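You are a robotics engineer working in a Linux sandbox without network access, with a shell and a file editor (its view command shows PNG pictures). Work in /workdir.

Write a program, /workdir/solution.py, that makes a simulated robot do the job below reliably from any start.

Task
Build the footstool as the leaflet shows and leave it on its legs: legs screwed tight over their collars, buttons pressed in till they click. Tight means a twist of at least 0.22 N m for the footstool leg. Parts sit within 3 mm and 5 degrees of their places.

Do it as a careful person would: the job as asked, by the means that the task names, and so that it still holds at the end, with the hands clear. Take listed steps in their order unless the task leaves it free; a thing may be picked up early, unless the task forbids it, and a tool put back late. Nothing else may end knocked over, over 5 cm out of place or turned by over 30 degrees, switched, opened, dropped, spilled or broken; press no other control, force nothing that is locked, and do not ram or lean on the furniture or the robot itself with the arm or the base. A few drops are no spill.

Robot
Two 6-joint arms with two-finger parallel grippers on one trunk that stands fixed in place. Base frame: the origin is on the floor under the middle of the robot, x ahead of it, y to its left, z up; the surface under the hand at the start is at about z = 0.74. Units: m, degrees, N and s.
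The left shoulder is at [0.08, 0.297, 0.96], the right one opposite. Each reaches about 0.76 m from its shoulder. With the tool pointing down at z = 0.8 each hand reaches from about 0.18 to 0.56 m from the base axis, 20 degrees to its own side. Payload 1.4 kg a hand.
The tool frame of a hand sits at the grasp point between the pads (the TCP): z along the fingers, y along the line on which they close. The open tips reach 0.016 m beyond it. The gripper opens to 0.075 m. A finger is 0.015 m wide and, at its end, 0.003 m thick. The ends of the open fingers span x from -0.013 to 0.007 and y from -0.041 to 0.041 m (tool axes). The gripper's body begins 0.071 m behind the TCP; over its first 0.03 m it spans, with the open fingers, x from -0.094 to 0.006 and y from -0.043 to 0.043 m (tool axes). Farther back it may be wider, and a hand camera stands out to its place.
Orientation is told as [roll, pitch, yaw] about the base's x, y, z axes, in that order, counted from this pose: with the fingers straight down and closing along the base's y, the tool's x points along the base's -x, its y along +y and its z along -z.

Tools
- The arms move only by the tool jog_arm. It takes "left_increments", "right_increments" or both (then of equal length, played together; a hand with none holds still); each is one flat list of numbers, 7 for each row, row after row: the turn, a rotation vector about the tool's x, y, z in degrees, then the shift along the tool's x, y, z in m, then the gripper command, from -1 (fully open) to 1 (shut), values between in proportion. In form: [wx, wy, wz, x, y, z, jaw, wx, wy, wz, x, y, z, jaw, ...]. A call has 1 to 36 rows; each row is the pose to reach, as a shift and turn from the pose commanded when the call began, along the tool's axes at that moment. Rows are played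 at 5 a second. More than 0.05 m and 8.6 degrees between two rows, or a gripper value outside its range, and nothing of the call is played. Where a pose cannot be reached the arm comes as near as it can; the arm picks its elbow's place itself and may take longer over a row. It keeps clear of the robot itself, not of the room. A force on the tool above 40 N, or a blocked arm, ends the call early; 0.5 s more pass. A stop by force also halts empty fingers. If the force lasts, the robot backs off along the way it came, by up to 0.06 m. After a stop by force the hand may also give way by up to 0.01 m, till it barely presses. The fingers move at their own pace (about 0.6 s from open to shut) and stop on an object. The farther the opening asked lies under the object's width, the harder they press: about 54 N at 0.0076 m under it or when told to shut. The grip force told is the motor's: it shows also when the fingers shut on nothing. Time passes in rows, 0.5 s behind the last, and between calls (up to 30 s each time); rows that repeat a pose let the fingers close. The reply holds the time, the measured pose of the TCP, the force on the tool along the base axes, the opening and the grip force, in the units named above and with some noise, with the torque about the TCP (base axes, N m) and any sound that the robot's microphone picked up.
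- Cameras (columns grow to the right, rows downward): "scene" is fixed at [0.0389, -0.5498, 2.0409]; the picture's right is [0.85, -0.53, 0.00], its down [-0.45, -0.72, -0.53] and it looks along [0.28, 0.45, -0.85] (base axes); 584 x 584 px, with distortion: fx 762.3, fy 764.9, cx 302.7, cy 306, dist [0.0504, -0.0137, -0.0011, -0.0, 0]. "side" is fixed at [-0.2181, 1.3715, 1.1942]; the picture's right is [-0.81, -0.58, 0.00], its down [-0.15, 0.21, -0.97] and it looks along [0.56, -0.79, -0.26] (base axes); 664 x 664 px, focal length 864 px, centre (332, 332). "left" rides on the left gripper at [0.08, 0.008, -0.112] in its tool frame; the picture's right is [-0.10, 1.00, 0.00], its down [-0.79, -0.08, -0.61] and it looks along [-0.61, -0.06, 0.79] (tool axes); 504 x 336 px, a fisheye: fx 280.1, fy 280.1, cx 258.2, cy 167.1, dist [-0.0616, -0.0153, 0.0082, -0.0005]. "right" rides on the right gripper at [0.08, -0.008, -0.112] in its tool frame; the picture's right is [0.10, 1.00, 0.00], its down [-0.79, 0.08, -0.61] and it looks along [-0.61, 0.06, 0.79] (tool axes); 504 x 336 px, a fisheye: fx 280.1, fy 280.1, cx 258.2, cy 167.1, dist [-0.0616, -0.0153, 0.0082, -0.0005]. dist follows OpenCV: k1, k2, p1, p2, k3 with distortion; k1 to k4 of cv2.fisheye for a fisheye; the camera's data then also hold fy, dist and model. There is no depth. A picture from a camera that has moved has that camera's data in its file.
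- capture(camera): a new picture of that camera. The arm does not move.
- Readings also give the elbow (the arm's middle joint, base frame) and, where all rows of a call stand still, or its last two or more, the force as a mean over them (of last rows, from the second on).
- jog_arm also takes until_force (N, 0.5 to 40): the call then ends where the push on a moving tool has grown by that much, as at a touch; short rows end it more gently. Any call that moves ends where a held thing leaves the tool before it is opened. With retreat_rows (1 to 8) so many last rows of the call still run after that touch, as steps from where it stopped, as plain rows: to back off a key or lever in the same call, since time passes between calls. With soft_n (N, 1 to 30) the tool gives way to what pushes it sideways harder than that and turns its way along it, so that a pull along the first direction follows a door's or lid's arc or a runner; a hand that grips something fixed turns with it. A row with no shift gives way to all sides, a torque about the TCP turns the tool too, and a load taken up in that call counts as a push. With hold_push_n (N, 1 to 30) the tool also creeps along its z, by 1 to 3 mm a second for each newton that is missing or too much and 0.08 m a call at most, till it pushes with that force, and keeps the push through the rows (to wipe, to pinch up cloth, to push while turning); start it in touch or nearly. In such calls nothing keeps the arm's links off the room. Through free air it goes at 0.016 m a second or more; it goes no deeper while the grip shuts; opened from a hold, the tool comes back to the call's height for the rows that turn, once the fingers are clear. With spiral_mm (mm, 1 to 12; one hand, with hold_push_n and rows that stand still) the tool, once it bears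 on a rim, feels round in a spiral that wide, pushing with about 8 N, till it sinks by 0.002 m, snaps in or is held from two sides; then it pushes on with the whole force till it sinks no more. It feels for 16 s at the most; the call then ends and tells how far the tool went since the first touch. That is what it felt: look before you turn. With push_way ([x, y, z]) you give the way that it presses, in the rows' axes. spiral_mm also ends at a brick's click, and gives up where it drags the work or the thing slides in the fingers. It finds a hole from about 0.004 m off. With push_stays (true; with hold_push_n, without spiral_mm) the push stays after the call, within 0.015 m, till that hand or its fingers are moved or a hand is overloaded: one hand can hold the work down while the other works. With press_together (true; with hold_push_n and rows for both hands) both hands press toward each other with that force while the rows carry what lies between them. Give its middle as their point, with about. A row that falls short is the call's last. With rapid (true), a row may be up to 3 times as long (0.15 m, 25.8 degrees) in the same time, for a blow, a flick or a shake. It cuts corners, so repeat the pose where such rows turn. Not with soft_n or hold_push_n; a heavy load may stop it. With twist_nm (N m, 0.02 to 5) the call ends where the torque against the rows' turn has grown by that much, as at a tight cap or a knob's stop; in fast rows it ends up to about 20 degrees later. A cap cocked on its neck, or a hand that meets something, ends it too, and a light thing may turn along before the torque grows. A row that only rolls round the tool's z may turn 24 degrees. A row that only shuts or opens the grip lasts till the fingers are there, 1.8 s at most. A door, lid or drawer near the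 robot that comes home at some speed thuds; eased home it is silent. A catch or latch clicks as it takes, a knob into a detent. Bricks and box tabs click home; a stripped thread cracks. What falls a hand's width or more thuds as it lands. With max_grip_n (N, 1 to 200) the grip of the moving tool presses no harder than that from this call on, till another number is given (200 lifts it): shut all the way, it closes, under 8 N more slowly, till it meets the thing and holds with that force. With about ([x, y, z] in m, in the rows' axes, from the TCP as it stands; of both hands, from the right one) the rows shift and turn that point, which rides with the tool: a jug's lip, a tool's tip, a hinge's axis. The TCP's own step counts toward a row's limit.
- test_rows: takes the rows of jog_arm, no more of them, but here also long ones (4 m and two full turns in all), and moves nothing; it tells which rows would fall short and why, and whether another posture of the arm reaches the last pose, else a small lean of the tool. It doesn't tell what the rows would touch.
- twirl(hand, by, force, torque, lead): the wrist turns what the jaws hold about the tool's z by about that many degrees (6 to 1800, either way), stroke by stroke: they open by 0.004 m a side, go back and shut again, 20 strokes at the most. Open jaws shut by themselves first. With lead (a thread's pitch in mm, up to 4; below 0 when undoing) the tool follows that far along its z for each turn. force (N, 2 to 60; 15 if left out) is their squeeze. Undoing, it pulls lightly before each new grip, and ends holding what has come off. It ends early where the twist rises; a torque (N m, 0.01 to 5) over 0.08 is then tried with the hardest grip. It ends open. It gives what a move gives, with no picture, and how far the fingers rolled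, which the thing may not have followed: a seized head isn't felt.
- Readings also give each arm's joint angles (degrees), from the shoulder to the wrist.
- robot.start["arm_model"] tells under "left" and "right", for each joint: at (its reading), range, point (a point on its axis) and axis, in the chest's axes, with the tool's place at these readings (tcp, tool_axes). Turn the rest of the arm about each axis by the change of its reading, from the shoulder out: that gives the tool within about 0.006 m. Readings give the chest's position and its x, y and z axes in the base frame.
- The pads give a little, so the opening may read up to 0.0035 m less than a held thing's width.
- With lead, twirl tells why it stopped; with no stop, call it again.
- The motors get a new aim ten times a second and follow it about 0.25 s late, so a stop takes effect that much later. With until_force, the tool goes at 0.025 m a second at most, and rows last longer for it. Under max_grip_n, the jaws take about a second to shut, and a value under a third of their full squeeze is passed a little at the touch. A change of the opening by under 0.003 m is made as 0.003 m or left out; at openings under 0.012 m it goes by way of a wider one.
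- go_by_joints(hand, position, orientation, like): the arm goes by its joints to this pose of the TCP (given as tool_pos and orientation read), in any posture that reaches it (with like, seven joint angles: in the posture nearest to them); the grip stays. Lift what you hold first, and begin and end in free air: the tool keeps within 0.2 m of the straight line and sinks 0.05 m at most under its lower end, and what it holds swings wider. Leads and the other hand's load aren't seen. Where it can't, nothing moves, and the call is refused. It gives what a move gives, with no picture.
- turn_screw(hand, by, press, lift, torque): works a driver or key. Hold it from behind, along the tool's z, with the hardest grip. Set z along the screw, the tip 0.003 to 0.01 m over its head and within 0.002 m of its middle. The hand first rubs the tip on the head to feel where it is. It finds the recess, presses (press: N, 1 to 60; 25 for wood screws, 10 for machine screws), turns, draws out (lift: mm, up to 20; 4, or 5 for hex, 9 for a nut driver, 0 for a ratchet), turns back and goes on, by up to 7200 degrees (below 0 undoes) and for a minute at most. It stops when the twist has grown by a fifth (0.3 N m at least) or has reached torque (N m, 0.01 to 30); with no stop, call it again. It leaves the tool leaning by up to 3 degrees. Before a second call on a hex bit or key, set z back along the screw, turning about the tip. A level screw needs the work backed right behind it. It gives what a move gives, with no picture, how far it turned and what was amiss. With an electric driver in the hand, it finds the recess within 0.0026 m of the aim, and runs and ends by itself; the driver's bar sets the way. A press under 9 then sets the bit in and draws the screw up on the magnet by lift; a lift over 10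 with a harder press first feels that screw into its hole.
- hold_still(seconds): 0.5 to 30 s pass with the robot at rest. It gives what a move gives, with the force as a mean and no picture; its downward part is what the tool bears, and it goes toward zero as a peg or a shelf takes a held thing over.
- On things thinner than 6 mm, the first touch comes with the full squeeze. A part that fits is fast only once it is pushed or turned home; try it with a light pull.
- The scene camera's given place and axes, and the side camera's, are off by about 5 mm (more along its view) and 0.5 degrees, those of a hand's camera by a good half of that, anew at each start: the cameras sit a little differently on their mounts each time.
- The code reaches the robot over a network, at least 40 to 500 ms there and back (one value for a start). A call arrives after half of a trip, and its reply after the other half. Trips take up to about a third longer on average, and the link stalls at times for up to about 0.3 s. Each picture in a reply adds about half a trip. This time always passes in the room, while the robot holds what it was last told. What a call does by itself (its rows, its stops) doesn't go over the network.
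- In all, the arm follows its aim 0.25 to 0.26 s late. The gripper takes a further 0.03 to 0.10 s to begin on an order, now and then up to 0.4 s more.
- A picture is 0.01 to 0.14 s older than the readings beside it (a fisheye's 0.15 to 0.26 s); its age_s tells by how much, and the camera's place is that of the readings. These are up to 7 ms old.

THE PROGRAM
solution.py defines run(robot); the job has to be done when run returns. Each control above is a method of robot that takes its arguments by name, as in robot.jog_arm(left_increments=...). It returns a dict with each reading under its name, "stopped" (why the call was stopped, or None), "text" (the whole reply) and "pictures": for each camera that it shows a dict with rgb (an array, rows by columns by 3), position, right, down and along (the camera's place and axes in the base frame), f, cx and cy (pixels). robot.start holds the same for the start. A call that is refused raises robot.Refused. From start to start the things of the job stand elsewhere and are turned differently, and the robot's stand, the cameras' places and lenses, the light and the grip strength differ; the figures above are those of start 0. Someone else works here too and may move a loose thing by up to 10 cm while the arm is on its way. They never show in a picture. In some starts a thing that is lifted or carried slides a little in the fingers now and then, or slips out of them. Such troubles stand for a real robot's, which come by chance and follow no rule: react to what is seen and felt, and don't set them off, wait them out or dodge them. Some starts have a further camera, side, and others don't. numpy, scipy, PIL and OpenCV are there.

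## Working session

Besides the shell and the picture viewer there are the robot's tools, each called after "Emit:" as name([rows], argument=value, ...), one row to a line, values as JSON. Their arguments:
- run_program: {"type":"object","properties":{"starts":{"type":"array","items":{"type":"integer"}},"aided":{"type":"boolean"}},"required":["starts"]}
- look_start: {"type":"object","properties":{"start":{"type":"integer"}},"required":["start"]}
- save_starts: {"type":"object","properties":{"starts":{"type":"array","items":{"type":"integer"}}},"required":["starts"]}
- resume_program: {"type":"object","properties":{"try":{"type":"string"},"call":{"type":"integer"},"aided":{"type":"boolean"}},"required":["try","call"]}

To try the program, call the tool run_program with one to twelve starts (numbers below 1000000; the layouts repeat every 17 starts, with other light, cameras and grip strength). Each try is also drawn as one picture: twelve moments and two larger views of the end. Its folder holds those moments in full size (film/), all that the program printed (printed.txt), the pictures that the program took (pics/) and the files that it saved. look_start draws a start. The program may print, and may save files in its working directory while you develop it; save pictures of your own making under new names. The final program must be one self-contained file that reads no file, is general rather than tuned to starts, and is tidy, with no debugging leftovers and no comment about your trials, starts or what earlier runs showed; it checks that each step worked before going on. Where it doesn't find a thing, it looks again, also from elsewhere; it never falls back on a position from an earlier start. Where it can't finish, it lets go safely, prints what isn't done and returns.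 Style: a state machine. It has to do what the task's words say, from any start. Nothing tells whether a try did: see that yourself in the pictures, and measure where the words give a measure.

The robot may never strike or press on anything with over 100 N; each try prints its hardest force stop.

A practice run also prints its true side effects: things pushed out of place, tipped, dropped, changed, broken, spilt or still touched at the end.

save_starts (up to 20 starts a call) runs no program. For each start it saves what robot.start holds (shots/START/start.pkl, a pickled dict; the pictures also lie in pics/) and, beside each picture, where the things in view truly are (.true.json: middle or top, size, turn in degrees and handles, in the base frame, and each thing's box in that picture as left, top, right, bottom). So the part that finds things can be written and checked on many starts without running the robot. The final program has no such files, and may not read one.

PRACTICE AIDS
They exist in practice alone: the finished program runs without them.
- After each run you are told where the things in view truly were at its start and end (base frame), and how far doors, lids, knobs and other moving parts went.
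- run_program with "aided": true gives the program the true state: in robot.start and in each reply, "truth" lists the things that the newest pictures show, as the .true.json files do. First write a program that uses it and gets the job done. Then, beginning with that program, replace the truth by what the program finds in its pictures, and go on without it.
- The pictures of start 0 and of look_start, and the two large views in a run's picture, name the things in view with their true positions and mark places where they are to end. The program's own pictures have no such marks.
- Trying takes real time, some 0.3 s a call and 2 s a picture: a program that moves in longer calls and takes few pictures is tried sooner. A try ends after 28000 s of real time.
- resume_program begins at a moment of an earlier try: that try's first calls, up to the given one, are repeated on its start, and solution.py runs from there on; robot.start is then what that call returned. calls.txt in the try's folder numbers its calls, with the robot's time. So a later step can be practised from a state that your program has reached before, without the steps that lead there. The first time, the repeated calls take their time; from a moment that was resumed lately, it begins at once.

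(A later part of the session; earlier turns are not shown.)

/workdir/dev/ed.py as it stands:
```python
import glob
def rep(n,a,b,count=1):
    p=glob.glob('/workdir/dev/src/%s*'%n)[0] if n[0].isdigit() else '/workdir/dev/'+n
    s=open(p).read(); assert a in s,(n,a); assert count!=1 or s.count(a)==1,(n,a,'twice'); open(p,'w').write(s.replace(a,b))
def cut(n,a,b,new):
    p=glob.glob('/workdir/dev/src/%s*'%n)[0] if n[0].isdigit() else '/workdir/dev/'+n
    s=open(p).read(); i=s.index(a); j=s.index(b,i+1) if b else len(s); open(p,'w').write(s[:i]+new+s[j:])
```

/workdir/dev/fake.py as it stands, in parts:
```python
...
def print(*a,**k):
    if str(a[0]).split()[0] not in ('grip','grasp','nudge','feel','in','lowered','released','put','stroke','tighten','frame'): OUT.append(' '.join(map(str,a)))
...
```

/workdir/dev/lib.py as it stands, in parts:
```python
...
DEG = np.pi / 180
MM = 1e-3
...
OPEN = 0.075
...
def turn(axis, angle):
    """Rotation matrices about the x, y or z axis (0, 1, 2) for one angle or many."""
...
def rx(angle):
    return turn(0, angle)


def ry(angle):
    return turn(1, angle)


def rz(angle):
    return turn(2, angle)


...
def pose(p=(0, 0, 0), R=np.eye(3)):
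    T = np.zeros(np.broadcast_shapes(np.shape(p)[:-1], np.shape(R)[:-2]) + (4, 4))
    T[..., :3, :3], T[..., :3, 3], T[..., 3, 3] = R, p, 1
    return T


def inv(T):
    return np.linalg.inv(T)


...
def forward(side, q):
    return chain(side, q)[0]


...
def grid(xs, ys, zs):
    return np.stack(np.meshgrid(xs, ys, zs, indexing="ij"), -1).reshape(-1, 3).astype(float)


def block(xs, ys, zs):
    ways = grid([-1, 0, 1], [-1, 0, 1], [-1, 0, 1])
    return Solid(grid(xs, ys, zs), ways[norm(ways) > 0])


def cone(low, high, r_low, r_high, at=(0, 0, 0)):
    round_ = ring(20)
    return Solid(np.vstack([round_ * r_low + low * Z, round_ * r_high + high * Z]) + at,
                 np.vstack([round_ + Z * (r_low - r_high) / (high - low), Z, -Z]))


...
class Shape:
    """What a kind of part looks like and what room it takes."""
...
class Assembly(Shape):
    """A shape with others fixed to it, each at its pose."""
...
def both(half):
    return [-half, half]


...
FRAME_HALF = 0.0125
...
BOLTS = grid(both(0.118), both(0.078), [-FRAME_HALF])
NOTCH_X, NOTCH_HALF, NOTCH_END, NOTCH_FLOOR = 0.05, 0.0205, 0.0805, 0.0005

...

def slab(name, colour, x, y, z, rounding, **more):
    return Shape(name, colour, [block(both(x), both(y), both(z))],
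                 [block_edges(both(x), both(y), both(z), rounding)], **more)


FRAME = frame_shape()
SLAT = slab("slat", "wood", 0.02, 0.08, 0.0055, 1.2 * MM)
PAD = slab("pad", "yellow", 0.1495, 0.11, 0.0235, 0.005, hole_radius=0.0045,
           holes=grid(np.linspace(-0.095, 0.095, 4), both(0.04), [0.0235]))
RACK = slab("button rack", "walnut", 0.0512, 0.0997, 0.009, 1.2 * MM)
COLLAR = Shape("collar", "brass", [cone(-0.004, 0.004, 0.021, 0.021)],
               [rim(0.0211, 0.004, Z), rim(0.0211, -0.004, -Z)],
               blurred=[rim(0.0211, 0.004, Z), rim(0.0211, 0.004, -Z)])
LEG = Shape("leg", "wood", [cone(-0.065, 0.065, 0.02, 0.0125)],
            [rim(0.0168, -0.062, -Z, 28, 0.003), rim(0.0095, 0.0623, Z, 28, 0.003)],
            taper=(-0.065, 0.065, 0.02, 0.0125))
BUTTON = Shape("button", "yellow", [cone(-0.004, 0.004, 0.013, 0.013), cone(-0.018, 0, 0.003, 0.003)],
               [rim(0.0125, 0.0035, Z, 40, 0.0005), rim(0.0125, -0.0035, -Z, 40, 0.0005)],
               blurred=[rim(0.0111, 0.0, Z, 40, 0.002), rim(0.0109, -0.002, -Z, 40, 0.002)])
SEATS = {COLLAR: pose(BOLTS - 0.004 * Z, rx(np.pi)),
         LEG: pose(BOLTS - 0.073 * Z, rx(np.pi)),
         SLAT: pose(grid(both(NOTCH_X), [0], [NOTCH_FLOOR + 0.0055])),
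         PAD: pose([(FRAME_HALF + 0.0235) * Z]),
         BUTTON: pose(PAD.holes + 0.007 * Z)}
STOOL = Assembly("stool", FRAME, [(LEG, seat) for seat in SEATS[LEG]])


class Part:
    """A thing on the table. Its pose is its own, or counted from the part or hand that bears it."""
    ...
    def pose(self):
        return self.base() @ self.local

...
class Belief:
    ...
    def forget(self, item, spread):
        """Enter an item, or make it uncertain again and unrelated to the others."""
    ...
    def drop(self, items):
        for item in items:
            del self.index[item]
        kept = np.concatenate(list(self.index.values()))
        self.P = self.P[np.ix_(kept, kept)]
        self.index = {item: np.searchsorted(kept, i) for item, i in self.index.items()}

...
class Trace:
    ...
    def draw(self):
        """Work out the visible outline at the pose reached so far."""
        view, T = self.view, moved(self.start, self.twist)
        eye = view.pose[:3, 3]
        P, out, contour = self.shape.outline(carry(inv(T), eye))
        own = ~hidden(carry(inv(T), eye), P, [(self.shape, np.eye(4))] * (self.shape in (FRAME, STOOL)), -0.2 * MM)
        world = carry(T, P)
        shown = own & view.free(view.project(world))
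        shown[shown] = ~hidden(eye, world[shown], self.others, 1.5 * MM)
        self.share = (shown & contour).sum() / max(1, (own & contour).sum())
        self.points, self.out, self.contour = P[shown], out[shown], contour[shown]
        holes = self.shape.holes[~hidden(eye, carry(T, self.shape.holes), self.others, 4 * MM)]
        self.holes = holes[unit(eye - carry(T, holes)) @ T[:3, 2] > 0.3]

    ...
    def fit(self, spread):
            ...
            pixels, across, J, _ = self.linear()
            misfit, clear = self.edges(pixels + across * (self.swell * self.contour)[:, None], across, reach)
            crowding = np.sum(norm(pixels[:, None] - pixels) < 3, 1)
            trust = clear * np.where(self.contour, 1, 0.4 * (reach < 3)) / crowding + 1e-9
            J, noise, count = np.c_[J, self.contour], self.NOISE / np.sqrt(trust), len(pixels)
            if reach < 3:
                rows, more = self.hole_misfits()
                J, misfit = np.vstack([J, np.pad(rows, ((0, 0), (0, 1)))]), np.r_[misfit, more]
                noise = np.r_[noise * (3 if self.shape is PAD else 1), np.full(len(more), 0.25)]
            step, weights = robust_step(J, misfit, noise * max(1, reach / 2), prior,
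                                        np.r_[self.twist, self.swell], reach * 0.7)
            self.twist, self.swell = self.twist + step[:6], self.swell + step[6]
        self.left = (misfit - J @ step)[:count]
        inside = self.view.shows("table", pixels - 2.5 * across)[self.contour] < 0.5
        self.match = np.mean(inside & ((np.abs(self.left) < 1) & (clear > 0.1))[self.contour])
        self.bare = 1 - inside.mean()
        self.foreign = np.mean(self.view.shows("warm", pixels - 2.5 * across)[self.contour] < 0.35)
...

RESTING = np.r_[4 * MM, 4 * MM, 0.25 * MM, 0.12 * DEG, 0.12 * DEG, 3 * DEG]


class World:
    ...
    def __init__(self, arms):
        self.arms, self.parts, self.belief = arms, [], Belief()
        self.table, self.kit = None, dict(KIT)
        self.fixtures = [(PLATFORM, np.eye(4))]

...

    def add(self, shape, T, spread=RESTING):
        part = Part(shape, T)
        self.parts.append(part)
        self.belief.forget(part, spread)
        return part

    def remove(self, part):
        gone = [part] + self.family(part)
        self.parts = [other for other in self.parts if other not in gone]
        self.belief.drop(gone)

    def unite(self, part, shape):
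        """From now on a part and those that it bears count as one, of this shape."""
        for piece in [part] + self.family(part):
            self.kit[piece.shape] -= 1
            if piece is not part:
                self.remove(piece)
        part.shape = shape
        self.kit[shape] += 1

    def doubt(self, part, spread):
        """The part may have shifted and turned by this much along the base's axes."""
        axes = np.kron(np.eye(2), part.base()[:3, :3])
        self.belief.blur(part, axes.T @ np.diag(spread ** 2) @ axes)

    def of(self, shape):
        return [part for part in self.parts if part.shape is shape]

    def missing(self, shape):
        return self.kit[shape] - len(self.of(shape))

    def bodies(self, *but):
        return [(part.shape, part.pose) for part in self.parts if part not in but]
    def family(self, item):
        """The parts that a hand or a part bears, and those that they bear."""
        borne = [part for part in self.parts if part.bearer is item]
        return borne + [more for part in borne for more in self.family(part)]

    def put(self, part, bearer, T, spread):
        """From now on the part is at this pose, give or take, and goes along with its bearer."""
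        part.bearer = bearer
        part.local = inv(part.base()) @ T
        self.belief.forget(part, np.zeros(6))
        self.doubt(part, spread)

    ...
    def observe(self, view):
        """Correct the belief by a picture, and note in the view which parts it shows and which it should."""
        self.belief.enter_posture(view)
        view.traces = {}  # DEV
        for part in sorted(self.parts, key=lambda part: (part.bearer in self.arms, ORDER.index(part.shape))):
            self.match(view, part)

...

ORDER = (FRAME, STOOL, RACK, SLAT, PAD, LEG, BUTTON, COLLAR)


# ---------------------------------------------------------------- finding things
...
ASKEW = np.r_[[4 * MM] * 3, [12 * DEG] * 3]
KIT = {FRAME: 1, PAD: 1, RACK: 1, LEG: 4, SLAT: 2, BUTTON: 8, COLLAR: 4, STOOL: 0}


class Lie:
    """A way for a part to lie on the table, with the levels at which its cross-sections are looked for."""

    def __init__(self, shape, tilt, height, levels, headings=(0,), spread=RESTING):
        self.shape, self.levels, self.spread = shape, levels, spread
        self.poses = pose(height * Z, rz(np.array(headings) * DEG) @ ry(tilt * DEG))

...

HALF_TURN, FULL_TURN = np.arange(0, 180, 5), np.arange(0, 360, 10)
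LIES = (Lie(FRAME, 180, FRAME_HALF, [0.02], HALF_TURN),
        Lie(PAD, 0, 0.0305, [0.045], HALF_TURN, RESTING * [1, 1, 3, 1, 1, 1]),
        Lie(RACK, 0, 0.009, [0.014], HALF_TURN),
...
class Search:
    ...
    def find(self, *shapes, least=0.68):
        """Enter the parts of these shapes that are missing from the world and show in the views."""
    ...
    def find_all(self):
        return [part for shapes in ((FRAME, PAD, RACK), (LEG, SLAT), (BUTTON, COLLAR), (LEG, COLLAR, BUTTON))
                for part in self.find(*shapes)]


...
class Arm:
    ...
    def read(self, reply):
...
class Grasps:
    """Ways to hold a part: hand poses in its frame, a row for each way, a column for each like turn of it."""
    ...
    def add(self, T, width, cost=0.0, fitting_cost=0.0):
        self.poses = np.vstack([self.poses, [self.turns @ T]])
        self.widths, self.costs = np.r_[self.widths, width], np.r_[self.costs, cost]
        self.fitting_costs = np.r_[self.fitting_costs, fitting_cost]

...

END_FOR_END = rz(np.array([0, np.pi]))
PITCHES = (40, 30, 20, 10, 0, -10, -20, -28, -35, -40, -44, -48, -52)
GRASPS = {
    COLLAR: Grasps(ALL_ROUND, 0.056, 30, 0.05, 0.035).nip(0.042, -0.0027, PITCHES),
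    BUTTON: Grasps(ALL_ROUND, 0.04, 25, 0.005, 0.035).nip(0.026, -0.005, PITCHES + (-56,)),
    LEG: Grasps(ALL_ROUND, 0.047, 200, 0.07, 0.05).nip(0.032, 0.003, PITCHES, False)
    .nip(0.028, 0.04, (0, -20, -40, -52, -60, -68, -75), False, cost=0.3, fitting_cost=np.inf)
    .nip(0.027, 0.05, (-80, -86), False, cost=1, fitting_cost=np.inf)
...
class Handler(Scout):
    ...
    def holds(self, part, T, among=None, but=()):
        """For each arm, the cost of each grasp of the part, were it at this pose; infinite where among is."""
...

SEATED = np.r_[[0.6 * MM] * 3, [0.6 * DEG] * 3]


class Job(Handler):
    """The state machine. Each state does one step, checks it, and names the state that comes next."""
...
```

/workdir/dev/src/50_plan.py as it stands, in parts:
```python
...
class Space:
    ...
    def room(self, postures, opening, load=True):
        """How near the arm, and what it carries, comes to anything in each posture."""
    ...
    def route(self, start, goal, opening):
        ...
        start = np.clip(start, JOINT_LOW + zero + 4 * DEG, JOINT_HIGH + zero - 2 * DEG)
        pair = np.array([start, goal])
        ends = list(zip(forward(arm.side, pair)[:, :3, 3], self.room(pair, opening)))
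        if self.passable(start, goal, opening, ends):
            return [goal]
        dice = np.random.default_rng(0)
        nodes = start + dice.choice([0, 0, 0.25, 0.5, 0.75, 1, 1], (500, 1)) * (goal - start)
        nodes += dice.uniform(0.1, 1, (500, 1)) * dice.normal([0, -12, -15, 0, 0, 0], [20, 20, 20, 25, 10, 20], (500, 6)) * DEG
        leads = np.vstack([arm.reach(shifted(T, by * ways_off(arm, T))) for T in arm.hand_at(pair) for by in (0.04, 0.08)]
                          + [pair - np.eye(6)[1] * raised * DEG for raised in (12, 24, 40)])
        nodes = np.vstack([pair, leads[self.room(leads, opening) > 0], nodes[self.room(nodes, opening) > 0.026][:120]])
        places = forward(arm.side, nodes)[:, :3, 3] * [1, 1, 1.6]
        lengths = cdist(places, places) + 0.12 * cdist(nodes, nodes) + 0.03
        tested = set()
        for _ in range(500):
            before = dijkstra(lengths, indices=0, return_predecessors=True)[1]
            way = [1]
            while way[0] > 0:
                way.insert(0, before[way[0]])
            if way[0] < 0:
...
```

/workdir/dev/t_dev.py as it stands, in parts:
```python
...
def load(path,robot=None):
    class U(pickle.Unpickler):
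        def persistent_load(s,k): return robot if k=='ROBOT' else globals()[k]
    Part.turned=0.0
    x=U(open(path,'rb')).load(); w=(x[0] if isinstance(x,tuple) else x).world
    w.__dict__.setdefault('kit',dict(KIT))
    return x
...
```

```bash
cd /workdir/dev; cat > tmp.py <<'E'
exec(open('/workdir/dev/jobs.py').read())
def eg(depth,pitch,offs,slants):
    grasps = Grasps(END_FOR_END, OPEN, 200, 0.5, depth + 0.025, sides=np.array([X, -X, Y, -Y])); grasps.info=[]
    for e,(edge_,half) in enumerate(((pose(-0.1495 * X),.11), (pose(-0.11 * Y, rz(np.pi / 2)),.15))):
        for off, slant, roll in grid(offs, slants, both(90)):
            if abs(off)>half-.035: continue
            R = ry(pitch * DEG) @ rx(slant * DEG) @ rz(roll * DEG)
            tips = grid(both(0.007), [0.0405 * np.sign(roll)], [-0.016]) @ R.T
            place = [depth, off, -0.0295] - np.r_[tips[:, :2].mean(0), tips[:, 2].min()]
            grasps.add(edge_ @ pose(place, R), 0.05, (slant / 40) ** 2 + 0.7 * (e==0)+(off/.08)**2); grasps.info.append((e,off,slant,roll))
    return grasps
G=[eg(.021,-72,[0],np.arange(-42,43,7)),eg(.021,-72,[-.1,-.06,0,.06,.1],np.arange(-50,51,10)),eg(.021,-66,[-.1,-.06,0,.06,.1],np.arange(-50,51,10))]
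for k in range(17):
    j=load('/workdir/dev/jobs/%d_turn_over.pkl'%k); pad=j.world.of(PAD)[0]; s=''
    for g in G:
        GRASPS[PAD]=g
        for but in ([j.frame],[]):
            c=j.holds(pad,pad.pose,but=but)[j.arms[1]]; i=np.unravel_index(c.argmin(),c.shape)
            s+='%5.1f/%-3d'%(c.min(),(c<6).sum())
        s+=' %d %5.2f %3d |'%g.info[i[0]][:3]
    print('%2d'%k,pad.place[:2],s)
E
python tmp.py
```

```text
 0 [0.49 0.62]   0.3/13   0.5/6   0  0.00   7 |  0.3/34   0.5/12  0  0.00  10 |  0.2/44   0.4/18  0  0.00  10 |
 1 [0.41 0.59]   0.8/6    inf/0   0  0.00 -42 |  0.6/23   0.6/10  1  0.06  20 |  0.5/27   0.5/11  1  0.06  10 |
 2 [0.46 0.72]   0.1/14   0.1/9   1  0.00   0 |  0.1/39   0.1/30  1  0.00   0 |  0.1/54   0.1/40  1  0.00   0 |
 3 [0.38 0.45]   0.6/2    0.6/2   1  0.00   0 |  0.6/14   0.6/11  1  0.00   0 |  0.4/20   0.4/14  1  0.00   0 |
 4 [0.45 0.5 ]   0.5/12   0.5/6   1  0.00  14 |  0.4/26   0.4/15  1  0.00  20 |  0.3/34   0.3/19  1  0.00  20 |
 5 [0.36 0.47]   0.5/7    inf/0   0  0.00 -42 |  0.5/15   1.6/1   0  0.06 -10 |  0.3/23   1.0/4   0  0.06 -10 |
 6 [0.39 0.37]   1.6/3    5.8/1   0  0.00  42 |  3.1/5    5.0/2   0  0.00  40 |  1.2/13   1.4/4   0  0.00  40 |
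 7 [0.44 0.6 ]   0.5/9    0.5/4   1  0.00  28 |  0.5/20   0.5/11  1  0.00  30 |  0.4/29   0.4/13  1  0.00  20 |
 8 [0.51 0.45]   0.6/6    3.8/1   0  0.00 -14 |  0.7/18   1.1/2   0  0.06   0 |  0.3/31   0.8/9   0  0.06   0 |
 9 [0.43 0.59]   0.9/3    inf/0   0  0.00 -42 |  1.0/12   5.9/1   1 -0.10  40 |  0.6/23   1.5/5   1  0.06  50 |
10 [0.5  0.55]   0.4/7    inf/0   0  0.00 -42 |  0.4/22   0.9/1   0 -0.06   0 |  0.3/30   0.5/3   0  0.00  10 |
11 [0.32 0.6 ]   0.6/6    0.6/6   1  0.00   7 |  0.6/17   0.6/15  1  0.00  10 |  0.4/28   0.4/21  1  0.00  10 |
12 [0.47 0.54]   1.0/4    1.0/3   1  0.00  28 |  1.1/16   1.1/10  1  0.00  30 |  0.7/31   0.7/16  1  0.00  30 |
13 [0.39 0.49]   1.2/5    inf/0   0  0.00 -42 |  1.2/12   1.4/2   1  0.10 -10 |  0.9/20   1.1/7   1  0.10 -10 |
14 [0.6 0.5]   0.5/8    0.5/4   0  0.00  -7 |  0.5/21   0.7/8   0  0.00   0 |  0.4/38   0.4/19  0  0.00   0 |
15 [0.4 0.5]   1.0/8    1.3/2   1  0.00 -14 |  0.6/22   0.6/11  1  0.06  10 |  0.4/28   0.4/14  1  0.00 -10 |
16 [0.4  0.65]   0.2/14   0.2/7   1  0.00  14 |  0.2/33   0.2/20  1  0.00  10 |  0.2/41   0.2/25  1  0.00  10 |
```

```bash
cd /workdir/dev; python - <<'E'
from ed import *
# ---- parts
rep('05','''STOOL = Assembly("stool", FRAME, [(LEG, seat) for seat in SEATS[LEG]])
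''','''STOOL = Assembly("stool", FRAME, [(LEG, seat) for seat in SEATS[LEG]])
FOOTSTOOL = Assembly("footstool", PAD, [(shape, inv(SEATS[PAD][0]) @ T) for shape, T in STOOL.pieces])
''')
rep('05','''NOTCH_X, NOTCH_HALF,''','''DOWEL_LENGTH = 0.007
DOWELS = np.array([[0.12, 0, 0], [-0.12, 0, 0], [0, 0.08, 0], [0, -0.08, 0]])
NOTCH_X, NOTCH_HALF,''')
rep('05','''def slab(name, colour, x, y, z, rounding, **more):
    return Shape(name, colour, [block(both(x), both(y), both(z))],
''','''def slab(name, colour, x, y, z, rounding, dowels=(), **more):
    dowels = [cone(-z - DOWEL_LENGTH, -z, 0.004, 0.004, at) for at in dowels]
    return Shape(name, colour, [block(both(x), both(y), both(z))] + dowels,
''')
rep('05','0.0235, 0.005, hole_radius','0.0235, 0.005, DOWELS, hole_radius')
rep('25','(self.shape in (FRAME, STOOL))','(self.shape in (FRAME, STOOL, FOOTSTOOL))')
rep('25','(3 if self.shape is PAD else 1)','(3 if self.shape in (PAD, FOOTSTOOL) else 1)')
# ---- world
rep('30','''RESTING = np.r_[4 * MM, 4 * MM, 0.25 * MM, 0.12 * DEG, 0.12 * DEG, 3 * DEG]
''','''# The kinds of things, in the order in which a picture is searched for them, and how many there are at first.
KIT = {FRAME: 1, STOOL: 0, FOOTSTOOL: 0, RACK: 1, SLAT: 2, PAD: 1, LEG: 4, BUTTON: 8, COLLAR: 4}
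RESTING = np.r_[4 * MM, 4 * MM, 0.25 * MM, 0.12 * DEG, 0.12 * DEG, 3 * DEG]
SEATED = np.r_[[0.6 * MM] * 3, [0.6 * DEG] * 3]
END_FOR_END = rz(np.array([0, np.pi]))
''')
rep('35','KIT = {FRAME: 1, PAD: 1, RACK: 1, LEG: 4, SLAT: 2, BUTTON: 8, COLLAR: 4, STOOL: 0}\n','')
rep('60','END_FOR_END = rz(np.array([0, np.pi]))\n','')
rep('90','SEATED = np.r_[[0.6 * MM] * 3, [0.6 * DEG] * 3]\n\n\n','')
cut('30','\n\nORDER = (',None,'')
rep('30','ORDER.index(','list(KIT).index(')
rep('30','self.table, self.kit = None, dict(KIT)','self.table, self.kit, self.stranded = None, dict(KIT), []')
cut('30','    def add(self','    def doubt(','''    def add(self, shape, T, spread=RESTING):
        """Enter a part. If it is one that was lost from sight, what it bore comes back with it."""
        part = Part(shape, T)
        self.parts.append(part)
        self.belief.forget(part, spread)
        for rider in [rider for rider in self.stranded if rider.bearer.shape is shape]:
            part.local = T @ pose(R=END_FOR_END[int(T[:3, 0] @ rider.bearer.pose[:3, 0] < 0)])
            rider.bearer = part
            self.stranded.remove(rider)
            self.parts.append(rider)
            self.belief.forget(rider, SEATED)
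        return part

    def remove(self, gone):
        self.parts = [part for part in self.parts if part not in gone]
        self.belief.drop(gone)

    def lose(self, part):
        self.stranded += self.family(part)
        self.remove([part] + self.family(part))

    def unite(self, part, shape):
        """From now on a part and all that it is joined to count as one, of this shape."""
        pieces = [part.bearer or part] + self.family(part.bearer or part)
        for piece in pieces:
            self.kit[piece.shape] -= 1
        self.put(part, None, part.pose, SEATED)
        self.remove(set(pieces) - {part})
        part.shape = shape
        self.kit[shape] += 1

''')
rep('30','return self.kit[shape] - len(self.of(shape))','return self.kit[shape] - sum(part.shape is shape for part in self.parts + self.stranded)')
# ---- search
rep('35','''headings=(0,), spread=RESTING):
        self.shape, self.levels, self.spread = shape, levels, spread
        self.poses = pose(height * Z, rz(np.array(headings) * DEG) @ ry(tilt * DEG))''','''headings=(0,), spread=RESTING, axis=1):
        self.shape, self.levels, self.spread = shape, levels, spread
        self.poses = pose(height * Z, rz(np.array(headings) * DEG) @ turn(axis, tilt * DEG))''')
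rep('35','''HALF_TURN, FULL_TURN = np.arange(0, 180, 5), np.arange(0, 360, 10)
LIES = (Lie(FRAME, 180, FRAME_HALF, [0.02], HALF_TURN),
''','''HALF_TURN, FULL_TURN = np.arange(0, 180, 5), np.arange(0, 360, 8)
LIES = (Lie(FRAME, 180, FRAME_HALF, [0.02], HALF_TURN),
        Lie(STOOL, 0, 0.1505, [0.158], HALF_TURN),
        Lie(STOOL, 180, FRAME_HALF, [0.02, 0.1], HALF_TURN),
        Lie(STOOL, 86.1, 0.1006, [0.02, 0.1, 0.175], FULL_TURN, axis=0),
        Lie(STOOL, 86.1, 0.1405, [0.02, 0.14, 0.255], FULL_TURN),
        Lie(FOOTSTOOL, 0, 0.1865, [0.2], HALF_TURN),
''')
rep('35','''for shapes in ((FRAME, PAD, RACK), (LEG, SLAT), (BUTTON, COLLAR), (LEG, COLLAR, BUTTON))
                for part in self.find(*shapes)]''','''for shapes in ((FRAME, STOOL, FOOTSTOOL, PAD, RACK), (LEG, SLAT), (BUTTON, COLLAR),
                                   (LEG, COLLAR, BUTTON))
                for part in self.find(*shapes)]''')
# ---- routes
rep('50','for by in (0.04, 0.08)]','for by in (0.04, 0.08, 0.13)]')
rep('50','''        nodes = np.vstack([pair, leads[self.room(leads, opening) > 0], nodes[self.room(nodes, opening) > 0.026][:120]])
''','''        leads = leads[self.room(leads, opening) > min(ends[0][1], ends[1][1], 0.022)]
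        ends += zip(forward(arm.side, leads)[:, :3, 3], self.room(leads, opening))
        nodes = np.vstack([pair, leads, nodes[self.room(nodes, opening) > 0.026][:120]])
''')
E
grep -n "def route" -A42 src/50_plan.py | tail -28
```

```text
114-            return [goal]
115-        dice = np.random.default_rng(0)
116-        nodes = start + dice.choice([0, 0, 0.25, 0.5, 0.75, 1, 1], (500, 1)) * (goal - start)
117-        nodes += dice.uniform(0.1, 1, (500, 1)) * dice.normal([0, -12, -15, 0, 0, 0], [20, 20, 20, 25, 10, 20], (500, 6)) * DEG
118-        leads = np.vstack([arm.reach(shifted(T, by * ways_off(arm, T))) for T in arm.hand_at(pair) for by in (0.04, 0.08, 0.13)]
119-                          + [pair - np.eye(6)[1] * raised * DEG for raised in (12, 24, 40)])
120-        leads = leads[self.room(leads, opening) > min(ends[0][1], ends[1][1], 0.022)]
121-        ends += zip(forward(arm.side, leads)[:, :3, 3], self.room(leads, opening))
122-        nodes = np.vstack([pair, leads, nodes[self.room(nodes, opening) > 0.026][:120]])
123-        places = forward(arm.side, nodes)[:, :3, 3] * [1, 1, 1.6]
124-        lengths = cdist(places, places) + 0.12 * cdist(nodes, nodes) + 0.03
125-        tested = set()
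126-        for _ in range(500):
127-            before = dijkstra(lengths, indices=0, return_predecessors=True)[1]
128-            way = [1]
129-            while way[0] > 0:
130-                way.insert(0, before[way[0]])
131-            if way[0] < 0:
132-                break
133-            for a, b in zip(way, way[1:]):
134-                if (a, b) not in tested and not self.passable(nodes[a], nodes[b], opening, ends):
135-                    lengths[a, b] = lengths[b, a] = np.inf
136-                    lengths[[node for node in (a, b) if node > 1]] += 0.05
137-                    break
138-                tested.add((a, b))
139-            else:
140-                return list(nodes[way[1:]])
141-        raise Trouble(f"the {arm.side} arm finds no free way")
```

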